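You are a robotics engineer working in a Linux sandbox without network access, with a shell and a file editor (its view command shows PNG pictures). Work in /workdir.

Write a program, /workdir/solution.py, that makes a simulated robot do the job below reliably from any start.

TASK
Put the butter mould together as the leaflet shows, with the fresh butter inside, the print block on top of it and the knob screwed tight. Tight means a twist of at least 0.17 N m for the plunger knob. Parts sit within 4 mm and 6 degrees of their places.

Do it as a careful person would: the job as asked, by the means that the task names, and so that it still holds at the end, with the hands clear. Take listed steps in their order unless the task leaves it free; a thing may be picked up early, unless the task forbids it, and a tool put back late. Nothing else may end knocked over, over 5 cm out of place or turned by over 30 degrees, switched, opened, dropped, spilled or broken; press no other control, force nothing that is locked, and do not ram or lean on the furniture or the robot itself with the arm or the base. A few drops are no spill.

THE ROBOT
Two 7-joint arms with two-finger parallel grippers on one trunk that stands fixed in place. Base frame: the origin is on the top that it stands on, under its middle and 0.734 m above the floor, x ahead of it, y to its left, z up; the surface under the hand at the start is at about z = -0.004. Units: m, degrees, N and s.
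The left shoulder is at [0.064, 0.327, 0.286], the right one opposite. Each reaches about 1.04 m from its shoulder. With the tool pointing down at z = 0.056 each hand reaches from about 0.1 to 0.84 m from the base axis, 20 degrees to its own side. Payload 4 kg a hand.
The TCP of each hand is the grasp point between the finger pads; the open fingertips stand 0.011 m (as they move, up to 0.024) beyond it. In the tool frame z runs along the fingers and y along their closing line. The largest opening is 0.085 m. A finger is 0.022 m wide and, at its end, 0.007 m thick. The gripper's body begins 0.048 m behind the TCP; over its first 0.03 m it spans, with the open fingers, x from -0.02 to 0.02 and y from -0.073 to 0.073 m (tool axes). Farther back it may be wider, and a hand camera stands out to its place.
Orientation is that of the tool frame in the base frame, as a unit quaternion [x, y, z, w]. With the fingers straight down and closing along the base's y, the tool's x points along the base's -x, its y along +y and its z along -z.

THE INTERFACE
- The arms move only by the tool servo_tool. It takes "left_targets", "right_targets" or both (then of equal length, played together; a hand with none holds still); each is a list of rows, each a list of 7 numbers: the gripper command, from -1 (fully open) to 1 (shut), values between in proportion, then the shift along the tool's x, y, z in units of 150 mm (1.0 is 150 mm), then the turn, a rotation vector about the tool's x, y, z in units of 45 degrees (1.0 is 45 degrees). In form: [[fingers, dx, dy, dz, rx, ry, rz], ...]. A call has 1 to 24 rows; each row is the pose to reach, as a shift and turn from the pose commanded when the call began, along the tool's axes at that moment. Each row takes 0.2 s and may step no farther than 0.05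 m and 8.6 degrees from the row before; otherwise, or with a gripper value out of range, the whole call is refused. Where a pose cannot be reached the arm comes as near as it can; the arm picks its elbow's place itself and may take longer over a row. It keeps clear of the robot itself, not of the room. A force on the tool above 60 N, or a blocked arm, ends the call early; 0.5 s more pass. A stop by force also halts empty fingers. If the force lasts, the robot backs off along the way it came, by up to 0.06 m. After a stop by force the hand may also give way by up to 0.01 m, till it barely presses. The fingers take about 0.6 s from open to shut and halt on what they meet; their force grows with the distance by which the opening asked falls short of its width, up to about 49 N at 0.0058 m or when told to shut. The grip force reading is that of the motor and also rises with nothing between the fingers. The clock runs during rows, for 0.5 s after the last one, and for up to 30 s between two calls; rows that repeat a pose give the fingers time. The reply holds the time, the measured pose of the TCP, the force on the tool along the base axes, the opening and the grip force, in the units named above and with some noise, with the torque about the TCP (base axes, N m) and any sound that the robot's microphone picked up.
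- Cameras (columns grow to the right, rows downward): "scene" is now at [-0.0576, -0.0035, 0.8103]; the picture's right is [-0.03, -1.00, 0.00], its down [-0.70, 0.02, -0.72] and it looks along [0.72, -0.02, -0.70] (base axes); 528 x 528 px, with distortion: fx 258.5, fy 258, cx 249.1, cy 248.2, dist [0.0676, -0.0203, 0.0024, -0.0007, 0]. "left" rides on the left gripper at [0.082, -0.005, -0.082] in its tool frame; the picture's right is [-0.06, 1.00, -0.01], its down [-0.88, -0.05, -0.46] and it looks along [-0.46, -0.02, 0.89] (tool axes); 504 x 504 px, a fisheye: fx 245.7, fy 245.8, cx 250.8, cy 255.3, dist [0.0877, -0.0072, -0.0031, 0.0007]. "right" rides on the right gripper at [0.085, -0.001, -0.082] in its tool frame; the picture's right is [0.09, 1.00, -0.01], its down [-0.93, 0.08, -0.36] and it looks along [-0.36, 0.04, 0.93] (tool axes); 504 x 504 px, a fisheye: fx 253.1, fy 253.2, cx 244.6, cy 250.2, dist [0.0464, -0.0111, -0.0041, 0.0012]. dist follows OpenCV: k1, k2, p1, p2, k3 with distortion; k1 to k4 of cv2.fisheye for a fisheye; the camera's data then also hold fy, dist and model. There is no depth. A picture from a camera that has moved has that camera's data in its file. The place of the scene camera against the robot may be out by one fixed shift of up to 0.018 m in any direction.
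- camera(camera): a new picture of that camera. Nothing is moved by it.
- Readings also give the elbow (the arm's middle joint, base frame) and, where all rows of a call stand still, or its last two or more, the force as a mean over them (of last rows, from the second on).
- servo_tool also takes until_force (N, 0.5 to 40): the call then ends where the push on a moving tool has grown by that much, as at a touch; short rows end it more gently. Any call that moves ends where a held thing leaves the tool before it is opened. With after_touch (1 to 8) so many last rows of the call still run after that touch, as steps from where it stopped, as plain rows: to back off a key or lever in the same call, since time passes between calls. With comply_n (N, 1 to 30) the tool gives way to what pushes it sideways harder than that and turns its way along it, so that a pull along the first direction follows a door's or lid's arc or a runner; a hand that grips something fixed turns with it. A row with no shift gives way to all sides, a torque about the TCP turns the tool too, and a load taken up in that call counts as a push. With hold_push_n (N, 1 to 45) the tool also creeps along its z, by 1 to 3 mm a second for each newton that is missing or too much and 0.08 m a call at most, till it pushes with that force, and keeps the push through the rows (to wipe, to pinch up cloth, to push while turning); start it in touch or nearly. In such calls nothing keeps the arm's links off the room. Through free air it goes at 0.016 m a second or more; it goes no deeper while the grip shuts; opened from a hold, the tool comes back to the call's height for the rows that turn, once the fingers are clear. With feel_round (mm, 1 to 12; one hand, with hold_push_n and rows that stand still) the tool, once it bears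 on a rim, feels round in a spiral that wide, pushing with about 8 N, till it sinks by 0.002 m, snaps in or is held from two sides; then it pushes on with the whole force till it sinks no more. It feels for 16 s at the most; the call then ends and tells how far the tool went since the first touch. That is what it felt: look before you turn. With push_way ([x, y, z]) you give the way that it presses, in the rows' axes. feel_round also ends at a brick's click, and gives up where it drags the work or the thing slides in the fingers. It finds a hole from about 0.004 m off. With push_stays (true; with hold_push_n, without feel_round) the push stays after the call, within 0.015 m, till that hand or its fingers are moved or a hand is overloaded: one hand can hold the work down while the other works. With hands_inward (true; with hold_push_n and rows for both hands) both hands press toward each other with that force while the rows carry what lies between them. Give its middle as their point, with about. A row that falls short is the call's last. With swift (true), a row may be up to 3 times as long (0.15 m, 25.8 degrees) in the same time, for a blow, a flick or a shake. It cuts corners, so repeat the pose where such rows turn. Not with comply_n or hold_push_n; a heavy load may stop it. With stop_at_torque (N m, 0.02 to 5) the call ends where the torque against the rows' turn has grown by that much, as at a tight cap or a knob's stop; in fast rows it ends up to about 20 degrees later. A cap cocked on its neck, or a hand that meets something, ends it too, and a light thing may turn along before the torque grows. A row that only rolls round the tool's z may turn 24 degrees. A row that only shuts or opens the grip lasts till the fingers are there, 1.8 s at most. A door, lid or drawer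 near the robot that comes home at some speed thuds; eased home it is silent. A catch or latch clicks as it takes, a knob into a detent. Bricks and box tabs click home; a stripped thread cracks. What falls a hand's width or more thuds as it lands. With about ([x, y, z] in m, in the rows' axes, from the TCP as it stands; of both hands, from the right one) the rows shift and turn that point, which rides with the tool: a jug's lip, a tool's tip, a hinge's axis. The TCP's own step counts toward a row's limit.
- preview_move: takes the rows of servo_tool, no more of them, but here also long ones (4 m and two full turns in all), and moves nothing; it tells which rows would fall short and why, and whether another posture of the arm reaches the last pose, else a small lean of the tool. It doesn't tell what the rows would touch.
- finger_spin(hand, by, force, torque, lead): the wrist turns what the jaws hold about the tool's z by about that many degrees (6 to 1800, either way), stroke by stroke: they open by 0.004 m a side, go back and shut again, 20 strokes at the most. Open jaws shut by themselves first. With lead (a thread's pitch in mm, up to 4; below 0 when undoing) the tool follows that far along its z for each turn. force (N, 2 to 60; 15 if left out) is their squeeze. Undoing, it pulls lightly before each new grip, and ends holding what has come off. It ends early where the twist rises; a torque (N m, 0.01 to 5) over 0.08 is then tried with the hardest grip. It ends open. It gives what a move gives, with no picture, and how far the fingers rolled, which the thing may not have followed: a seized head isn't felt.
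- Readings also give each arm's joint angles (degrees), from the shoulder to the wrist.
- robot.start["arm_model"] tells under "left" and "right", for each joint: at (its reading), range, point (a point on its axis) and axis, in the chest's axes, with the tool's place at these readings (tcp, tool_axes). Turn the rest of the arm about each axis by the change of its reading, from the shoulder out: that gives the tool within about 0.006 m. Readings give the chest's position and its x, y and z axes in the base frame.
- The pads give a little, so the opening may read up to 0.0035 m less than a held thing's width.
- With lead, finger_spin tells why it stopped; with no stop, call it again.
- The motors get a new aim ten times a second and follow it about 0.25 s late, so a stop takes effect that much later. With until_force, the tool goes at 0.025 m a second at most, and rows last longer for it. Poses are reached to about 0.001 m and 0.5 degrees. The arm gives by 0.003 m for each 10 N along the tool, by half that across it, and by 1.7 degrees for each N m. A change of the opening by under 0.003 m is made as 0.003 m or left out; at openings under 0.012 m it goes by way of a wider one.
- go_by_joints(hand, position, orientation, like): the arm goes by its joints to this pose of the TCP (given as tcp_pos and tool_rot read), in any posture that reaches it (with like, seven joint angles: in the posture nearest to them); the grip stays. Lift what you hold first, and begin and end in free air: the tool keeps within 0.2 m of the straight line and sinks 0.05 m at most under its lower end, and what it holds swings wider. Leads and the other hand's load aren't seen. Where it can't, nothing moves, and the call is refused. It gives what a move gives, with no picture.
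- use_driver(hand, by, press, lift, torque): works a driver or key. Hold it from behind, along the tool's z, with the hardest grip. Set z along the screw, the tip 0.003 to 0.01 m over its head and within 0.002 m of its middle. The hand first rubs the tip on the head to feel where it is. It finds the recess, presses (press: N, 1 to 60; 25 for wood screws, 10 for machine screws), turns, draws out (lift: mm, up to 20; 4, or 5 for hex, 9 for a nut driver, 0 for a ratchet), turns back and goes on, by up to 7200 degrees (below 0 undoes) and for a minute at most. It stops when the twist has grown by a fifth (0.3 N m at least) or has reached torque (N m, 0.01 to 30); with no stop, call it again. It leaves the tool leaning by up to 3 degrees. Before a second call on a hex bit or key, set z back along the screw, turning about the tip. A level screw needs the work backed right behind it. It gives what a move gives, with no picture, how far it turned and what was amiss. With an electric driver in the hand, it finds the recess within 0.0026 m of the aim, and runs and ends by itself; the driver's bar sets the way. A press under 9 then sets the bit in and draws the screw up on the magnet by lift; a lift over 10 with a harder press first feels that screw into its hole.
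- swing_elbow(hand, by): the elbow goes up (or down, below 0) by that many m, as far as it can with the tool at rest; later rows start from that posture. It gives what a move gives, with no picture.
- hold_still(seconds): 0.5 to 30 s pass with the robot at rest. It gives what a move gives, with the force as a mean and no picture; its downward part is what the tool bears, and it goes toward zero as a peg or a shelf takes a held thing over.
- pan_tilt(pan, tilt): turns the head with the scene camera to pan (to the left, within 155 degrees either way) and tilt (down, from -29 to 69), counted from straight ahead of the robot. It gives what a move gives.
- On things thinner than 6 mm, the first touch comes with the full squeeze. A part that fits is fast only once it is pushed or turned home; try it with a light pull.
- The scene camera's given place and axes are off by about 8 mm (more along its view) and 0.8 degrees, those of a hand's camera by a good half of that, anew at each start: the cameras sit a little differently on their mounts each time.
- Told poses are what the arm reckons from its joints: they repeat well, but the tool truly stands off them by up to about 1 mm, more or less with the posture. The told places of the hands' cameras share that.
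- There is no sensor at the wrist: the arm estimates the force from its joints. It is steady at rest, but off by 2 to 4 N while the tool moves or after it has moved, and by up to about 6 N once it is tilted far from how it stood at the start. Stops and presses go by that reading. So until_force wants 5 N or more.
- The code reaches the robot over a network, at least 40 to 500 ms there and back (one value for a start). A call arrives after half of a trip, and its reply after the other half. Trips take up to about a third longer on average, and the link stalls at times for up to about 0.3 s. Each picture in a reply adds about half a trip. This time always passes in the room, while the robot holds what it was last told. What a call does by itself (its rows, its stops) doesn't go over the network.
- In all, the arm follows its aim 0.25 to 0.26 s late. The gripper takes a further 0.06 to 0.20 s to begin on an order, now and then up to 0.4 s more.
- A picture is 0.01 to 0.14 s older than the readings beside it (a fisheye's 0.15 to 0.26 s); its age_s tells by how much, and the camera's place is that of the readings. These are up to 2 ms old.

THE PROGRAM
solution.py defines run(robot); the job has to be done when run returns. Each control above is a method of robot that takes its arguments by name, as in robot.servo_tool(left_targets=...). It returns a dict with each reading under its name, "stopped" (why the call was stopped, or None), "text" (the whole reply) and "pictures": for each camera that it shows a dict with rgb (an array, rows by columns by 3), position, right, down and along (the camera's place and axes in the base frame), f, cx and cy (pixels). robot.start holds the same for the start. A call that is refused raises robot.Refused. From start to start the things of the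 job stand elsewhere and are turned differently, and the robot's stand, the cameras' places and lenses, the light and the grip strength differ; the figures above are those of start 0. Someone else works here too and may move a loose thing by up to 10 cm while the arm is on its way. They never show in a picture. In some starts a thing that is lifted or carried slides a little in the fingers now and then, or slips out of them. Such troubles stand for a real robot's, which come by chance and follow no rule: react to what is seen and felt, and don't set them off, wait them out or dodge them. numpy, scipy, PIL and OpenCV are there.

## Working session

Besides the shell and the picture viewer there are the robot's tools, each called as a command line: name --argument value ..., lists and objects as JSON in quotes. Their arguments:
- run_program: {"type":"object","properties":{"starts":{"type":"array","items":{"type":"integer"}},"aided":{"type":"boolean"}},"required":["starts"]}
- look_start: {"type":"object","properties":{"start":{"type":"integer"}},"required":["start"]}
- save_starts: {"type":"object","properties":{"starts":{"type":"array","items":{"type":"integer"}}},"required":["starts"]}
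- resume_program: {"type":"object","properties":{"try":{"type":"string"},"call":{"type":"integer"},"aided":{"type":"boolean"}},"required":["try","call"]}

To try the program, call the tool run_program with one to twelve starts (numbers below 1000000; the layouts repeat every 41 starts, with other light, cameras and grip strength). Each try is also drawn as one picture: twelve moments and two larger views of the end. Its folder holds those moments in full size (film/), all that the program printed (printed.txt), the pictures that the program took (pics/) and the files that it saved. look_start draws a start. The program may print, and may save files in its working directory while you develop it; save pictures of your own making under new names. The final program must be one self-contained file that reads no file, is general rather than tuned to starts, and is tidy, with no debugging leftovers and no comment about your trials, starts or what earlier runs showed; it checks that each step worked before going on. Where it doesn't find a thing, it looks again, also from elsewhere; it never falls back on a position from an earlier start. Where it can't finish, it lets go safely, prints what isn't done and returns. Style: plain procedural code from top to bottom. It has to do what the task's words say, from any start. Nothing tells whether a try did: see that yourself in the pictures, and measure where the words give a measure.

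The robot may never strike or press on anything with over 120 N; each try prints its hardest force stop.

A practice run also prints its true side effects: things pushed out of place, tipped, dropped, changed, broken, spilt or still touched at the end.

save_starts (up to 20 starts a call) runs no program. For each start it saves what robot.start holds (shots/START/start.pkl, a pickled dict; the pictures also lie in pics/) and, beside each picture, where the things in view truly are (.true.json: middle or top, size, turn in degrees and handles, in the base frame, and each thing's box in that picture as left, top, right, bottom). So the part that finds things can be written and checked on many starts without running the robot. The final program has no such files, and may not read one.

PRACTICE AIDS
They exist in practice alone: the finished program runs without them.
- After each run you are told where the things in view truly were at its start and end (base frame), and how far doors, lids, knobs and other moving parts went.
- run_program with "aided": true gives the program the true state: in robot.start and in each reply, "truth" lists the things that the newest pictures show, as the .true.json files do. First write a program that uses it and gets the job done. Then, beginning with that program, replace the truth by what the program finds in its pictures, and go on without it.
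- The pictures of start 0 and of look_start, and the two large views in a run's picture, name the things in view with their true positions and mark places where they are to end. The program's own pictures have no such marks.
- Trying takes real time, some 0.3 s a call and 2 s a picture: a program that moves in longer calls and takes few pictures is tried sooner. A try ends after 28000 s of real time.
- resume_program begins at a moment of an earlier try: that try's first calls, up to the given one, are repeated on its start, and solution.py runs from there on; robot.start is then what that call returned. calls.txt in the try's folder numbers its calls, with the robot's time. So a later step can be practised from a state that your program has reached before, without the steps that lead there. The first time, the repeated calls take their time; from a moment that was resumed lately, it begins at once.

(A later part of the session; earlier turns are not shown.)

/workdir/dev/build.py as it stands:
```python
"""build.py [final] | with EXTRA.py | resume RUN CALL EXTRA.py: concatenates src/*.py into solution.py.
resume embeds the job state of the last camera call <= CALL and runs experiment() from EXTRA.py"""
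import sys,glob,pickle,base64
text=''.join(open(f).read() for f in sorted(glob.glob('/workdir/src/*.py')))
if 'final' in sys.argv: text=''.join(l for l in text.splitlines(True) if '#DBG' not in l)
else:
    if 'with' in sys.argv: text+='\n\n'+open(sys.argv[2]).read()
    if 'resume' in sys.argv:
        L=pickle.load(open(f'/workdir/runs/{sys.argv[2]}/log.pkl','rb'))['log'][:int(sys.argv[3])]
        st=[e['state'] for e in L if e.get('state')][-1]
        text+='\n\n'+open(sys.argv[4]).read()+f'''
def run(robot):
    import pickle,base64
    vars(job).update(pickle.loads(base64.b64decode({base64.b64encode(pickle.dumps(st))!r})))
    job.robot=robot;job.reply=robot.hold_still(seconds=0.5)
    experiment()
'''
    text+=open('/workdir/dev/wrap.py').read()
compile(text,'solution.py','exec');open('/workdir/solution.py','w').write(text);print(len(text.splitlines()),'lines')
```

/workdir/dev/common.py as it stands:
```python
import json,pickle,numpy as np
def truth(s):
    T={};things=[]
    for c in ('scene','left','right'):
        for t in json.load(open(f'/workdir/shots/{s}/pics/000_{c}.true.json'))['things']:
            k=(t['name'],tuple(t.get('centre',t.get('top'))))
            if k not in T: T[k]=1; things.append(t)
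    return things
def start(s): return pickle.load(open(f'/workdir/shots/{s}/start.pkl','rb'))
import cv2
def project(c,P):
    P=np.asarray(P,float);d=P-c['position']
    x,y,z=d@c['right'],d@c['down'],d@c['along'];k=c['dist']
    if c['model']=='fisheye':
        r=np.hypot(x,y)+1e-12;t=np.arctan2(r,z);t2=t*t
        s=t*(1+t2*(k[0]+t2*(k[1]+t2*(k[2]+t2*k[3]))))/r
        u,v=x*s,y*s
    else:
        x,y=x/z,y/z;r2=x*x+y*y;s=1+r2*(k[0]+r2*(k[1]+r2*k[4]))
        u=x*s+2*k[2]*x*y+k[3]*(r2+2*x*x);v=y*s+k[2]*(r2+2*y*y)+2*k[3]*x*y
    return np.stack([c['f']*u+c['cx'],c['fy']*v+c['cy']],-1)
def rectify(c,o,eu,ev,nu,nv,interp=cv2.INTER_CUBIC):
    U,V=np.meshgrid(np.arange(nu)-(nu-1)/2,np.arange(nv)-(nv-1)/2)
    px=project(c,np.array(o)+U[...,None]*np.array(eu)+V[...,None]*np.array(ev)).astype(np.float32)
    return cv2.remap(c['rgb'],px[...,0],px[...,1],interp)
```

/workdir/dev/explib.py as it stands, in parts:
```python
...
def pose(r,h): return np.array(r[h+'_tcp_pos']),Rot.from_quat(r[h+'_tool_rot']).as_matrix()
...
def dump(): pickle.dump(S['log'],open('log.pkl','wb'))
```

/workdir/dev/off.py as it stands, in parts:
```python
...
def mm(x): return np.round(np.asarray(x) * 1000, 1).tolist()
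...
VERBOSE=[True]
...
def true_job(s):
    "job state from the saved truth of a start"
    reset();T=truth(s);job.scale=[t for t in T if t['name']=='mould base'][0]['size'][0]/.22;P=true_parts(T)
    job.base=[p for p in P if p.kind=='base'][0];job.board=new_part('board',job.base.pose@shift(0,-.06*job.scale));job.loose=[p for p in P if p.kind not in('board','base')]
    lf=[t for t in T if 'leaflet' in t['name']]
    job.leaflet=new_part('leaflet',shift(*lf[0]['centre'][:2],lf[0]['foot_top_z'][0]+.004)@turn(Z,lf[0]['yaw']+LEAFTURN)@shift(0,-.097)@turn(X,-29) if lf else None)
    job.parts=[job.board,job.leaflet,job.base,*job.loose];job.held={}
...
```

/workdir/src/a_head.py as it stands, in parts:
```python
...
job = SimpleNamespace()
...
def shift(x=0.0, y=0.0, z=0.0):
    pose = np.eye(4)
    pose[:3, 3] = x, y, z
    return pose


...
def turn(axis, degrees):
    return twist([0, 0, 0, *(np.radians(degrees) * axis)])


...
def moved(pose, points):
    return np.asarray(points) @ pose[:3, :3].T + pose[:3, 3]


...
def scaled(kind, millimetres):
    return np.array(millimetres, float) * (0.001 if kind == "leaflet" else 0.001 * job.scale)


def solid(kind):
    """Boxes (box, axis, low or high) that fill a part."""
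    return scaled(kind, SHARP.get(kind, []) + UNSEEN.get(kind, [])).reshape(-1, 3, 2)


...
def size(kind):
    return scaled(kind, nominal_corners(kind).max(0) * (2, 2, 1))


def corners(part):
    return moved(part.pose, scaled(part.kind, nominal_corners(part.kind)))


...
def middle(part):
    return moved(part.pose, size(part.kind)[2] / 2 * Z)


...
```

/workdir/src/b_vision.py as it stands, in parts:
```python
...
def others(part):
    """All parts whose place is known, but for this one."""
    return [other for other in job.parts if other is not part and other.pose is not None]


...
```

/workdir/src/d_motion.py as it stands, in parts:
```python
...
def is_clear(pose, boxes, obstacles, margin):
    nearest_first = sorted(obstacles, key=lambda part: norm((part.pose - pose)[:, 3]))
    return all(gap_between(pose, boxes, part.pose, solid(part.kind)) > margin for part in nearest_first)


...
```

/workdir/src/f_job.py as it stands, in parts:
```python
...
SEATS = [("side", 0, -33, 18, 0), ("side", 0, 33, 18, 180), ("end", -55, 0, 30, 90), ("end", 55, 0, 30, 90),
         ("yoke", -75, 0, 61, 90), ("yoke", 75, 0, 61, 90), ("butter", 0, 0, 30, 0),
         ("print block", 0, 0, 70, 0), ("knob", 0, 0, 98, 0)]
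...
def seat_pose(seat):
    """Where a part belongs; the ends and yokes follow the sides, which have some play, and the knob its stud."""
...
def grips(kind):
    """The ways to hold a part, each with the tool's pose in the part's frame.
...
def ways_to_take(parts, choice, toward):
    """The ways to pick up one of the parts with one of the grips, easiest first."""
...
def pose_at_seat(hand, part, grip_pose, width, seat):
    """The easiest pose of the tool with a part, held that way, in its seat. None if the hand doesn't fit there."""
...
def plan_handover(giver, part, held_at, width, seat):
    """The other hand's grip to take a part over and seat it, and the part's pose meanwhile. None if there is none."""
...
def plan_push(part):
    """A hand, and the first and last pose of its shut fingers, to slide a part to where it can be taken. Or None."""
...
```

```bash
cd /workdir && sed -n 330,600p src/f_job.py
```

```text
    level = level @ shift(*-sum(grip_poses.values())[:3, 3] / 2)
    for pitch, yaw, x in product((0, -30, 30), (0, 25, -25), (0.56, 0.48)):
        pose = shift(x, 0, 0.25) @ turn(Z, yaw) @ turn(Y, pitch) @ level
        if all(posture(hand, pose @ grip, pose @ grip @ shift(z=-0.08)) is not None
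               and is_clear(pose @ grip, hand_boxes(WIDE_OPEN), [job.leaflet, *seated()], 0.04)
               for hand, grip in grip_poses.items()):
            return pose
    return None


def plan_handover(giver, part, held_at, width, seat):
    """The other hand's grip to take a part over and seat it, and the part's pose meanwhile. None if there is none."""
    taker, alone = OTHER[giver], [new_part(part.kind, np.eye(4))]
    choice = [grip for grip in grips(part.kind) if grip.can_place and angle_between(grip.pose, grip.approach) < 1
              and -0.75 < grip.pose[:, 2] @ held_at[:, 2] < 0.2]
    for grip in sorted(choice, key=lambda grip: grip.cost):
        if all(gap_between(held_at @ shift(z=-away), hand_boxes(width + play), grip.pose @ shift(z=-short),
                           hand_boxes(grip.width + gape)) > 0.004
               for play, away, gape, short in ((0, 0, 0.014, 0), (0.009, 0, 0, 0), (0, 0, 0.014, 0.025),
                                               (0.009, 0.025, 0, 0))):
            pose = meeting_pose({giver: held_at, taker: grip.pose})
            if (pose is not None and is_clear(grip.pose, hand_boxes(grip.width + 0.002), alone, 0)
                    and pose_at_seat(taker, part, grip.pose, grip.width, seat) is not None):
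                return grip, pose
    return None


def hand_over(seat):
    """Passes the held part to the other hand, which takes it by its top."""
    giver, taker, part = job.held.hand, OTHER[job.held.hand], job.held.part
    held_at = inv(part.pose) @ tool(giver)
    plan = plan_handover(giver, part, held_at, job.held.width, seat)
    if plan is None:
        raise RuntimeError(f"the {part.kind} can't be passed on as it is held")
    grip, pose = plan
    dbg("handover", part.kind, "cost %.2f" % grip.cost, delta(np.eye(4), grip.pose))  #DBG
    travel(giver, pose @ held_at, pose @ held_at @ shift(z=-0.08))
    travel(taker, pose @ grip.pose @ shift(z=-0.08), pose @ grip.pose)
    track_held(look(*HANDS))
    job.asked[taker] = grip.width + 0.014
    move(taker, part.pose @ grip.pose @ shift(z=-0.035), 0.01)
    track_held(look(*HANDS))
    if not move(taker, part.pose @ grip.pose, 0.004, until_force=8):
        raise RuntimeError(f"the fingers met something on their way to the {part.kind}")
    close_on(taker, part, grip)
    let_go(giver)
    park(giver)


# ---------------------------------------------------------------- the leaflet's steps

def plan_push(part):
    """A hand, and the first and last pose of its shut fingers, to slide a part to where it can be taken. Or None."""
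    lying, heights = part.pose, corners(part)[:, 2]
    yaws = [heading(axis) + turned for turned in (0, 180, 15, -15, 165, 195) for axis in lying.T[:3] if abs(axis[2]) < 0.7]
    gap = 0.012 + 0.4 * np.ptp(heights)
    for distance, yaw in product((0.04, 0.08, 0.12), yaws):
        frame = shift(*middle(part)[:2], heights.min() + 0.005) @ turn(Z, yaw)
        steps = [shift(*along * frame[:3, 0]) for along in np.arange(0, distance + gap, 0.01)]
        goal = shift(*distance * frame[:3, 0]) @ lying
        if ((np.abs((inv(job.board.pose) @ goal)[:2, 3]) > size("board")[:2] / 2 - 0.02).any()
                or not all(is_clear(shift(z=0.003) @ step @ lying, solid(part.kind), others(part), -0.002) for step in steps)):
            continue
        rear = moved(inv(frame), corners(part))[:, 0].min()
        firsts = [frame @ shift(rear - gap, aside, finger_reach(0)) @ turn(Z, spin) @ turn(Y, 180)
                  for aside, spin in product((0, 0.008, -0.008), (90, -90))]
        for first, hand in product(firsts, HANDS[::1 if lying[1, 3] < 0 else -1]):
            if (posture(hand, above(hand, first), first, steps[-1] @ first) is not None
                    and all(is_clear(step @ first, hand_boxes(0), others(part), 0.002) for step in steps)):
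                part.pose = goal
                can_take = any(ways_to_take([part], grips(part.kind), middle(part)))
                part.pose = lying
                if can_take:
                    return hand, first, steps[-1] @ first
                break
    return None


def push(hand, first, last):
    park(OTHER[hand])
    travel(hand, above(hand, first), first, last)
    set_fingers(hand, 0)
    move(hand, shift(z=0.04) @ first)
    if move(hand, first, 0.004, until_force=8):
        move(hand, last, 0.004, until_force=8)
    let_go(hand)


def make_room(part):
    """Carries or slides a part that is hemmed in to a free spot, or else its nearest neighbour."""
    job.setbacks += 1
    near = [other for other in job.loose if not other.seat and norm(middle(other) - middle(part)) < 0.15]
    for other in sorted(near, key=lambda other: norm(middle(other) - middle(part))):
        job.doubted = [other]
        for way in ways_to_take([other], grips(other.kind), middle(other)):
            park(OTHER[way.hand])
            pick(way)
            set_down()
            return
        plan = plan_push(other)
        if plan:
            dbg("push", other.kind, plan[0], mm(plan[1][:3, 3]), mm(plan[2][:3, 3]))  #DBG
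            push(*plan)
            return
    job.doubted = [part]
    raise RuntimeError(f"no hand can take the {part.kind}")


def fill(seat):
    """Puts a part into a seat: directly, or by way of the other hand if it has fallen over."""
    kind, point = seat[0], seat_pose(seat)[:3, 3]
    parts = [part for part in job.loose if part.kind == kind and not part.seat]
    parts = [part for part in parts if lean(part.pose[:3, 2]) > 20] or parts
    for way in ways_to_take(parts, [grip for grip in grips(kind) if grip.can_place], point):
        home = pose_at_seat(way.hand, way.part, way.grip.pose, way.grip.width, seat)
        if home is not None:
            watch(OTHER[way.hand], point, [way.part.pose @ way.grip.approach, home])
            pick(way)
            place(seat)
            return
    for way in islice(ways_to_take(parts, grips(kind), point), 100):
        if plan_handover(way.hand, way.part, way.grip.pose, way.grip.width, seat):
            park(OTHER[way.hand])
            pick(way)
            hand_over(seat)
            place(seat)
            return
    make_room(parts[0])


def hold_base():
    """Presses an end of the base down with the two spread fingertips of one hand; gives that hand."""
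    for tilt, (hand, yaw) in product((40, 33), (("left", 0), ("right", 180), ("left", 180), ("right", 0))):
        tips = job.base.pose @ turn(Z, yaw) @ shift(*scaled("base", (95, 0, 37)))
        pose = tips @ turn(Y, 180 + tilt) @ turn(Z, 180) @ shift(z=-finger_reach(WIDE_OPEN))
        start = shift(z=0.03) @ pose @ shift(z=-0.06)
        if posture(hand, start, pose) is not None and clear_of_leaflet(start, 0.02):
            break
    else:
        raise RuntimeError("no hand can hold the mould's base")
    park(OTHER[hand])
    rise(hand)
    travel(hand, within_reach(hand, at_height(start, CARRY_HEIGHT)))
    travel(hand, start, pose)
    move(hand, shift(z=0.012) @ pose, 0.015)
    move(hand, pose, 0.004, until_force=8)
    follow(hand, [job.aimed[hand]] * 10, hold_push_n=30, push_way=(-pose[2, :3]).tolist(), push_stays=True)
    return hand


def release_base(hand):
    move(hand, shift(z=0.015) @ tool(hand), 0.005)
    move(hand, job.aimed[hand] @ shift(z=-0.06), 0.015)


def over_knob(hand):
    """The tool's pose for gripping the screwed-down knob, with the wrist wound back for half a turn."""
    centred = job.base.pose @ shift(z=scaled("knob", SEATS[-1][3] + 17) + finger_reach(size("knob")[1]))
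    poses = [centred @ turn(Z, yaw) @ turn(Y, 180) for yaw in range(0, 360, 10)]
    return min((pose for pose in poses if reach_cost(hand, pose) < np.inf),
               key=lambda pose: abs(posture(hand, pose)[6] * JOINT_SIGNS[hand][6] + 85))


def tighten():
    """Screws the knob down in half turns, centred on the mould anew for each, until a fresh grip turns it no more."""
    knob, stud = seated("knob")[0], moved(job.base.pose, scaled("knob", SEATS[-1][1:4]))
    width, pitch = size("knob")[1], scaled("knob", THREAD_PITCH)
    job.doubted = [knob]
    hand = OTHER[hold_base()]
    start = over_knob(hand)
    travel(hand, above(hand, start), start)
    height = knob.pose[2, 3] - stud[2]
    on_base = inv(job.base.pose) @ start
    for stroke in range(22):
        if stroke % 3 == 0:
            track_mould(look(*HANDS))
        job.asked[hand] = width + 0.014
        move(hand, shift(z=max(height, 0)) @ job.base.pose @ on_base, 0.008)
        free = call("finger_spin", hand=hand, by=170, lead=float(1000 * pitch), torque=TIGHT)
        took_twist = "torque asked for" in str(job.reply["stopped"])
        if not free and (not took_twist or job.reply["fingers rolled"] < 30):
            break
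        height -= pitch * job.reply["fingers rolled"] / 360
    let_go(hand)
    release_base(OTHER[hand])
    watch(OTHER[hand], stud, [start])
    knob.pose = nearest_turn(knob, SEATS[-1])
    views = look(*HANDS)
    track_mould(views)
    down = track(views, knob, spread(1.5, 0.5), 0.5) and knob.pose[2, 3] - stud[2] < 0.002
    if not (took_twist and down):
        raise RuntimeError("the knob is not tight yet")
    job.tight, job.doubted = True, []
    for part in seated("side", "yoke", "print block"):
        if track(views, part, spread(1, 0.5), 0.6) and not sits(part, part.seat):
            part.seat = None


# ---------------------------------------------------------------- the job

def stand_clear():
    """Puts down what is still held and lifts both hands clear of the work."""
    for hand in HANDS:
        if not (job.held and job.held.hand == hand):
            if job.asked[hand] < WIDE_OPEN:
                let_go(hand)
            rise(hand)
    if job.held:
        set_down()


def settle_doubts():
    """Looks for the parts whose place is in doubt, and notes whether they sit in a seat."""
    while job.doubted or missing():
        part = (job.doubted or missing()).pop()
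        part.seat = None
        seek(part)
        part.seat = next((seat for seat in open_seats() if seat[0] == part.kind and sits(part, seat)), None)


def withdraw():
    """Leaves the work with empty hands; what can't be put in a free spot is lowered where it is."""
    for attempt in range(3):
        try:
            if job.held and attempt:
                move(job.held.hand, at_height(job.aimed[job.held.hand], 0), until_force=8)
                let_go(job.held.hand)
            stand_clear()
            for hand in HANDS:
                park(hand)
            return
        except (RuntimeError, job.robot.Refused) as trouble:
            print(f"Setback: {trouble}.")


def run(robot):
    job.robot, job.reply, job.asked = robot, robot.start, dict.fromkeys(HANDS, WIDE_OPEN)
    job.aimed = {hand: tool(hand) for hand in HANDS}
    job.held, job.doubted, job.failed_grips = None, [], []
    job.surveyed, job.tight, job.setbacks = False, False, 0
    job.board, job.leaflet, job.base = new_part("board"), new_part("leaflet"), new_part("base")
    job.loose = [new_part(seat[0]) for seat in SEATS]
    job.parts = [job.board, job.leaflet, job.base, *job.loose]

    while not job.tight and job.setbacks < MOST_SETBACKS:
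        try:
            if not job.surveyed:
                survey()
            stand_clear()
            settle_doubts()
            if open_seats():
                fill(open_seats()[0])
            else:
                tighten()
        except (RuntimeError, job.robot.Refused) as trouble:
            dbg("TROUBLE", trouble)  #DBG
            print(f"Setback: {trouble}.")
            job.setbacks += 1
    withdraw()

    undone = [f"{seat[0]} not in its place" for seat in open_seats()] + ([] if job.tight else ["knob not tight"])
    print("Not done: " + ", ".join(undone) + "." if undone else "The mould is together and the knob is tight.")
```

```bash
cd /workdir && cat dev/off.py dev/t6.py dev/t34.py dev/wrap.py; ls runs | tail -30
```

```text
"offline harness: exec the src files and load survey logs"
import sys,glob,time; sys.path.insert(0,'/workdir/dev')
from common import truth,start,pickle
for f in sorted(glob.glob('/workdir/src/*.py')): exec(compile(open(f).read(),f,'exec'))
def mm(x): return np.round(np.asarray(x) * 1000, 1).tolist()
def delta(a, b):
    d = inv(a) @ b
    return "d%s r%s" % (mm(d[:3, 3]), np.round(np.degrees(rotation_vector(d)), 1).tolist())
VERBOSE=[True]
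def dbg(*a):
    if VERBOSE[0]: print("    " + " ".join(("%.4g" % x if isinstance(x, float) else str(x)) for x in a).replace("np.float64", "").replace("np.float32", ""))
np.set_printoptions(precision=2,suppress=True,linewidth=170)
KIND={'mould base':'base','long mould side':'side','short mould end':'end','yoke':'yoke','print block':'print block','block of fresh butter':'butter','plunger knob':'knob','black work board':'board'}
def tpose(r,h):
    M=shift(*r[h+'_tcp_pos']);M[:3,:3]=Rotation.from_quat(r[h+'_tool_rot']).as_matrix();return M
def hands_of(r): return [(tpose(r,h),r[h+'_gripper_width']) for h in HANDS]
def true_parts(T):
    out=[]
    for t in T:
        if t['name'] in KIND:
            k=KIND[t['name']];z=t['centre'][2] if k=='board' else t['centre'][2]-t['size'][2]/2
            out.append(new_part(k,shift(*t['centre'][:2],z)@turn(Z,t['yaw']+(90 if k in('end','yoke') else 0))))
    return out
def reset(): job.scale=0.97;job.mount={n:np.eye(4) for n in(*HANDS,'scene')};job.parts=[]
def load(s):
    L=pickle.load(open(glob.glob(f'/workdir/runs/00[56]_start{s}/log.pkl')[0],'rb'));reset()
    return [make_view(r['cam'],r['pictures'][r['cam']],hands_of(r['read'])) for r in L[:16]]
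def overlay(views,parts,z=1.6,nc=2,out='/workdir/view/m.png',crop=None):
    ims=[]
    for v in views:
        im=cv2.resize(v.image.astype(np.uint8),None,fx=z,fy=z,interpolation=cv2.INTER_CUBIC)
        for p in parts:
            for a in project(v,visible_edges(v,p))[:,:2]: cv2.line(im,*[tuple(np.round(((q+.5)*z-.5)*8).astype(int)) for q in a],(255,0,255),1,cv2.LINE_AA,3)
        c=crop or (0,504,0,504);ims.append(im[int(c[2]*z):int(c[3]*z),int(c[0]*z):int(c[1]*z)])
    while len(ims)%nc: ims.append(ims[0]*0)
    M=np.vstack([np.hstack(ims[i:i+nc]) for i in range(0,len(ims),nc)])[:,:,::-1]
    if out: cv2.imwrite(out,M)
    return M
SETS=(0,2,3,4,7,9,17,27,29,34,38)

def true_job(s):
    "job state from the saved truth of a start"
    reset();T=truth(s);job.scale=[t for t in T if t['name']=='mould base'][0]['size'][0]/.22;P=true_parts(T)
    job.base=[p for p in P if p.kind=='base'][0];job.board=new_part('board',job.base.pose@shift(0,-.06*job.scale));job.loose=[p for p in P if p.kind not in('board','base')]
    lf=[t for t in T if 'leaflet' in t['name']]
    job.leaflet=new_part('leaflet',shift(*lf[0]['centre'][:2],lf[0]['foot_top_z'][0]+.004)@turn(Z,lf[0]['yaw']+LEAFTURN)@shift(0,-.097)@turn(X,-29) if lf else None)
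    job.parts=[job.board,job.leaflet,job.base,*job.loose];job.held={}
LEAFTURN=0
def runlog(name):
    d=glob.glob(f'/workdir/runs/{name}')[0];R=pickle.load(open(d+'/log.pkl','rb'));R['dir']=d;return R
def set_state(st):
    import copy
    vars(job).update(copy.deepcopy(st))
def view_at(R,n,state=True):
    "the view taken by call n (1-based); also restores the job's state of that moment"
    e=R['log'][n-1];c=e['kw']['camera'];p=dict(e['pictures'][c])
    k=sum(x['name']=='camera' for x in R['log'][:n-1]);f=[f for f in sorted(glob.glob(R['dir']+'/pics/*.png'),key=lambda f:int(f.split('/')[-1].split('_')[0])) if '/000_' not in f][k];assert c in f
    p['rgb']=cv2.imread(f)[:,:,::-1].copy()
    r=[x['reply'] for x in R['log'][:n] if 'reply' in x and 'clock' in x['reply']][-1]
    if state: set_state(e['state']);job.reply=r
    v=make_view(c,p,hands_of(r));v.n=n;return v
def cams(R): return [i+1 for i,e in enumerate(R['log']) if e['name']=='camera']
def crop(v,parts,z=3,half=(110,110),at=None,draw=True):
    c=project(v,middle(parts[0]) if at is None else at);c=np.clip(c,half,504-np.array(half)).astype(int)
    return overlay([v],parts if draw else [],z,1,None,(c[0]-half[0],c[0]+half[0],c[1]-half[1],c[1]+half[1]))
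def sheet(ims,nc):
    h=min(i.shape[0] for i in ims);w=min(i.shape[1] for i in ims);ims=[i[:h,:w] for i in ims]
    while len(ims)%nc: ims.append(ims[0]*0)
    cv2.imwrite('/workdir/view/m.png',np.vstack([np.hstack(ims[i:i+nc]) for i in range(0,len(ims),nc)]))
"planner on all layouts"
from off import *
VERBOSE[0]=False
for s in [int(a) for a in sys.argv[1:]] or range(40):
    true_job(s);o='%2d '%s;t0=time.time();job.held=None;job.failed_grips=[]
    for seat in SEATS:
        kind=seat[0];parts=[p for p in job.loose if p.kind==kind and not p.seat]
        for way in ways_to_take(parts,[g for g in grips(kind) if g.can_place],seat_pose(seat)[:3,3]):
            home=pose_at_seat(way.hand,way.part,way.grip.pose,way.grip.width,seat)
            if home is not None:
                g=way.grip;x=moved(g.pose,(finger_reach(g.width)-.008)*Z)[0]
                o+=' %s:%s'%(kind[:2],way.hand[0])+('t%d'%round(lean(-g.pose[:3,2])) if lean(-g.pose[:3,2])>1 else '')+('a%d'%round(angle_between(g.pose,g.approach)) if angle_between(g.pose,g.approach)>1 else '')+('o%d'%round(x*1000) if abs(x)>.002 else '')+('n' if way.gape-g.width<.01 else '')+('(%.1f)'%g.cost if g.cost else '')
                a=[round(posture(way.hand,p,above(way.hand,p))[2]) for p in(way.part.pose@g.approach,home)]
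                if any(a): o+='r%d,%d'%tuple(a)
                way.part.pose=seat_pose(seat);way.part.seat=seat;break
        else: o+=' %s:FAIL(%d)'%(kind,len(parts))
    print(o,'t%.1f'%(time.time()-t0))
from off import *
R=runlog('031_start64');C=cams(R);ims=[]
cs=[c for c in C if 357<c<367];V=[view_at(R,c) for c in cs]
y=[p for p in job.loose if p.kind=='yoke' and not p.seat][0]
g=new_part('yoke',seat_pose(SEATS[5])@twist([-.0329,-.07,-.0539,*np.radians([-91.5,.6,-.9])]))
if norm(middle(g)-(.477,.188,.016))>.01: g.pose=seat_pose(SEATS[5])@turn(Z,180)@twist([-.0329,-.07,-.0539,*np.radians([-91.5,.6,-.9])])
y.pose=g.pose;print(middle(y),job.scale,'on base',mm(moved(inv(job.base.pose),corners(y)).min(0)),mm(moved(inv(job.base.pose),corners(y)).max(0)),job.failed_grips)
W=list(islice(ways_to_take([y],grips('yoke'),middle(y)),30));print(len(W))
# best clearances
out=[]
for grip in grips('yoke'):
    pose=y.pose@grip.approach
    if min(reach_cost(h,pose) for h in HANDS)<np.inf:
        shut=hand_boxes(grip.width+.002)
        own=gap_between(y.pose@grip.pose,shut,y.pose,solid('yoke'))
        gs=sorted((gap_between(backed(pose,up),hand_boxes(grip.width+pl),p.pose,solid(p.kind)),p.kind,up,pl) for p in others(y) for up,pl in((0,.002),(0,.008),(.03,.008)))
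        out.append((round(gs[0][0]*1000,1),gs[0][1:],round(own*1000,1),round(grip.width*1000),round(grip.cost,1),round(lean(-pose[:3,2]))))
for o in sorted(out)[::-1][:12]: print(o)
sheet([crop(v,[y],1.6,(160,160)) for v in V],3)
t=time.time();p=plan_push(y);print(p[0],mm(moved(inv(job.base.pose),p[1][:3,3])),mm(moved(inv(job.base.pose),p[2][:3,3])),time.time()-t)
set_state(R['end']);y=[p for p in job.loose if p.kind=='yoke' and not p.seat][0];g=new_part('yoke',y.pose);y.pose=None
print([overlaps(new_part('yoke',g.pose@about(cores('yoke')[0].mean(1),w))) for w in LOOKALIKES['yoke']])


# ================= development wrapper =================
import pickle as _pickle, copy as _copy, time as _time, traceback as _tb
_LOG, _TXT = [], []
def mm(x): return np.round(np.asarray(x) * 1000, 1).tolist()
def delta(a, b):
    d = inv(a) @ b
    return "d%s r%s" % (mm(d[:3, 3]), np.round(np.degrees(rotation_vector(d)), 1).tolist())
def dbg(*a): _TXT.append("    " + " ".join(("%.4g" % x if isinstance(x, float) else str(x)) for x in a).replace("np.float64", "").replace("np.float32", ""))
def _state(): return _copy.deepcopy({k: v for k, v in vars(job).items() if k not in ("robot", "reply", "views")})
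class _Proxy:
    def __init__(s, r): s.r, s.start, s.Refused = r, {k: v for k, v in r.start.items() if k != "truth"}, r.Refused
    def __getattr__(s, name):
        def f(**kw):
            n = len(_LOG) + 1
            try: r = getattr(s.r, name)(**kw)
            except s.Refused as e:
                _LOG.append(dict(name=name, kw=kw, refused=str(e))); _TXT.append(f"{n} {name} REFUSED {e}"); raise
            e = dict(name=name, kw=kw, reply={k: v for k, v in r.items() if k != "pictures"}, state=_state() if name == "camera" else None)
            e["pictures"] = {c: {k: v for k, v in p.items() if k != "rgb"} for c, p in (r.get("pictures") or {}).items()}
            _LOG.append(e)
            h = kw.get("hand") or ("left" if "left_targets" in kw else "right" if "right_targets" in kw else None)
            if h:
                known = ("clock", "left_", "right_", "chest", "head", "left joints allow", "right joints allow")
                extra = [l for l in r["text"].split("\n") if not l.startswith(known)]
                opts = {k: v for k, v in kw.items() if k not in ("hand", "position", "orientation", "like", h + "_targets")}
                _TXT.append(f"{n} t{r['clock']} {name[:5]} {h[0]} {opts or ''} p{mm(r[h + '_tcp_pos'])} F{r[h + '_wrist_force']} w{mm(r[h + '_gripper_width'])} g{r[h + '_finger_force']}" + (f" q{np.round(r[h + '_joint angles']).astype(int).tolist()}" if name != "servo_tool" else "") + (f" {extra}" if extra else ""))
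            elif name != "hold_still": _TXT.append(f"{n} {name} {list(kw.values())}")
            return {k: v for k, v in r.items() if k != "truth"}
        return f
_run = run
def run(robot):
    t0 = _time.process_time()
    try: _run(_Proxy(robot))
    except Exception:
        _TXT.append(_tb.format_exc()); print(_tb.format_exc().strip().split("\n")[-1][:200])
    print("cpu %.0f calls %d" % (_time.process_time() - t0, len(_LOG)))
    open("log.txt", "w").write("\n".join(_TXT) + "\n")
    _pickle.dump(dict(log=_LOG, start={k: v for k, v in robot.start.items()}, end=_state()), open("log.pkl", "wb"))
027_start8
028_start10
028_start13
028_start4
028_start5
028_start6
028_start9
029_start34
030_start10
030_start13
030_start14
030_start18
030_start21
030_start34
030_start4
030_start5
030_start6
030_start9
031_start63
031_start64
031_start65
031_start66
031_start70
031_start71
031_start72
031_start73
031_start74
031_start76
031_start77
031_start78
```

```bash
cd /workdir && python3 dev/build.py && cat > dev/t35.py <<'EOF'
"Monte Carlo of fallen parts: which plan covers them"
from off import *
VERBOSE[0]=False
rng=np.random.default_rng(int(sys.argv[1]))
from collections import Counter
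N=int(sys.argv[2]);res=Counter();bad=[]
for it in range(N):
    s=int(rng.integers(40));true_job(s);job.held=None;job.failed_grips=[]
    if job.leaflet.pose is None or len(job.loose)<9: continue
    k=int(rng.integers(9));
    for seat in SEATS[:k]:
        p=[p for p in job.loose if p.kind==seat[0] and not p.seat][0];p.pose=seat_pose(seat);p.seat=seat
    seat=SEATS[k];kind=seat[0];part=[p for p in job.loose if p.kind==kind and not p.seat][0]
    a=middle(part);b=seat_pose(seat)[:3,3]
    rests={'side':[turn(X,90),turn(X,-90)],'end':[turn(X,90),turn(X,-90)],'yoke':[turn(X,90),turn(X,-90),turn(X,90),turn(X,180)],'butter':[turn(X,90),np.eye(4)],
           'print block':[np.eye(4),turn(X,90),turn(X,-90)],'knob':[turn(X,180),turn(X,74),np.eye(4)]}[kind]
    ri=int(rng.integers(len(rests)))
    for _ in range(200):
        c=a+(b-a)*rng.random()+rng.normal(size=3)*.04
        part.pose=turn(Z,rng.uniform(0,360))@rests[ri]
        part.pose=shift(*(c-middle(part))[:2],job.board.pose[2,3]-corners(part)[:,2].min())@part.pose
        loc=moved(inv(job.board.pose),middle(part))
        if (np.abs(loc[:2])>size('board')[:2]/2).any(): part.pose=shift(z=-scaled('board',12))@part.pose
        if is_clear(shift(z=.003)@part.pose,solid(kind),others(part),0.0005): break
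    else: continue
    t0=time.time();how=None;pt=b
    for way in ways_to_take([part],[g for g in grips(kind) if g.can_place],pt):
        if pose_at_seat(way.hand,part,way.grip.pose,way.grip.width,seat) is not None: how='direct';break
    if not how:
        for way in islice(ways_to_take([part],grips(kind),pt),100):
            if plan_handover(way.hand,part,way.grip.pose,way.grip.width,seat): how='handover';break
    if not how:
        near=[o for o in job.loose if not o.seat and norm(middle(o)-middle(part))<.15]
        for o in sorted(near,key=lambda o:norm(middle(o)-middle(part))):
            if any(ways_to_take([o],grips(o.kind),middle(o))): how='setdown' if o is part else 'neighbour';break
            if plan_push(o): how='push' if o is part else 'pushneighbour';break
    print(s,kind,ri,how,'t%.0f'%(time.time()-t0),mm(loc),mm(middle(part)),flush=True)
    res[kind,how]+=1
    if how not in('direct','handover'): bad.append((s,k,how,dict(vars(job)),part))
    pickle.dump(bad,open(f'/tmp/mc{sys.argv[1]}.pkl','wb'))
for k in sorted(res,key=str): print(k,res[k])
EOF
cd dev && (OMP_NUM_THREADS=1 nohup python3 t35.py 1 300 > /tmp/mc1.txt 2>&1 &) ; sleep 45; cat /tmp/mc1.txt
```

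```text
1794 lines
18 yoke 3 handover t3 [-268.0, 16.0, 14.2] [290.1, -189.7, 23.2]
38 end 0 handover t1 [140.9, 31.7, 4.2] [566.0, 147.4, 12.2]
14 side 0 handover t1 [-325.6, 141.6, 5.4] [377.3, -352.2, 15.4]
25 yoke 1 handover t1 [-271.1, 3.4, 6.7] [246.2, -215.3, 14.2]
27 print block 1 handover t1 [-13.7, -79.2, 26.0] [533.0, -52.2, 32.5]
13 side 1 handover t1 [241.5, 160.1, 5.4] [544.2, 274.1, 12.8]
3 side 0 handover t1 [163.0, 93.8, 5.3] [514.6, 180.9, 16.8]
9 end 0 handover t1 [176.6, 58.7, 4.4] [553.2, 166.2, 13.9]
23 side 0 handover t2 [-28.8, -52.6, 5.5] [565.9, 34.2, 14.5]
24 print block 0 direct t0 [-5.9, -82.7, 11.0] [528.4, -69.7, 21.0]
17 knob 0 handover t2 [197.2, 41.0, 17.0] [526.3, 166.9, 21.0]
5 knob 0 handover t2 [-53.0, -50.6, 18.4] [449.6, -72.8, 23.4]
25 side 1 handover t1 [138.5, 140.4, 5.2] [432.2, 174.6, 12.7]
32 knob 0 handover t1 [187.6, -49.0, 17.8] [623.7, 86.9, 20.3]
4 butter 0 handover t1 [-109.0, -48.6, 24.8] [465.9, -99.3, 32.3]
5 yoke 2 handover t1 [-209.8, -53.0, 7.0] [352.8, -196.2, 12.0]
33 end 0 handover t1 [-137.8, 48.7, 4.2] [488.1, -84.3, 10.2]
26 yoke 3 handover t1 [141.6, 101.4, 14.9] [445.6, 147.3, 20.9]
9 print block 1 handover t1 [55.8, -61.0, 25.9] [543.5, -3.5, 35.4]
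32 end 1 handover t2 [-114.0, -44.2, 4.4] [426.1, -141.1, 6.9]
4 yoke 0 handover t1 [-228.0, 50.1, 6.8] [311.4, -102.8, 14.3]
6 butter 0 handover t1 [23.4, -124.5, 24.0] [585.4, -82.2, 30.0]
36 end 0 handover t1 [-144.0, -55.9, 4.5] [535.7, -16.1, 12.5]
0 side 0 handover t1 [198.8, 159.6, 5.5] [348.8, 218.7, 13.5]
22 side 0 handover t1 [-153.9, 110.4, 5.2] [283.6, -47.0, 12.2]
32 knob 2 direct t0 [125.1, 1.5, 17.8] [544.7, 71.5, 20.3]
6 butter 1 direct t0 [80.7, -58.5, 18.8] [585.3, 5.2, 24.8]
20 yoke 1 handover t1 [-163.8, -26.6, 6.8] [334.0, -161.6, 16.3]
8 yoke 0 handover t1 [319.0, 28.0, 6.9] [658.2, 281.6, 16.9]
31 knob 2 direct t0 [226.0, -14.5, 17.2] [493.1, 168.0, 24.2]
32 end 1 handover t2 [153.9, 52.7, 4.4] [524.0, 126.4, 6.9]
14 print block 1 handover t1 [31.8, -40.6, 26.0] [589.9, -12.0, 36.0]
26 side 0 handover t1 [-173.2, 94.0, 5.5] [474.9, -166.2, 11.5]
17 butter 0 handover t4 [140.3, -94.5, 23.5] [584.3, 31.8, 27.5]
14 butter 1 direct t0 [-61.9, -90.9, 19.6] [631.9, -109.7, 29.6]
11 yoke 3 handover t1 [281.3, 0.3, 14.0] [649.6, 229.5, 18.0]
```

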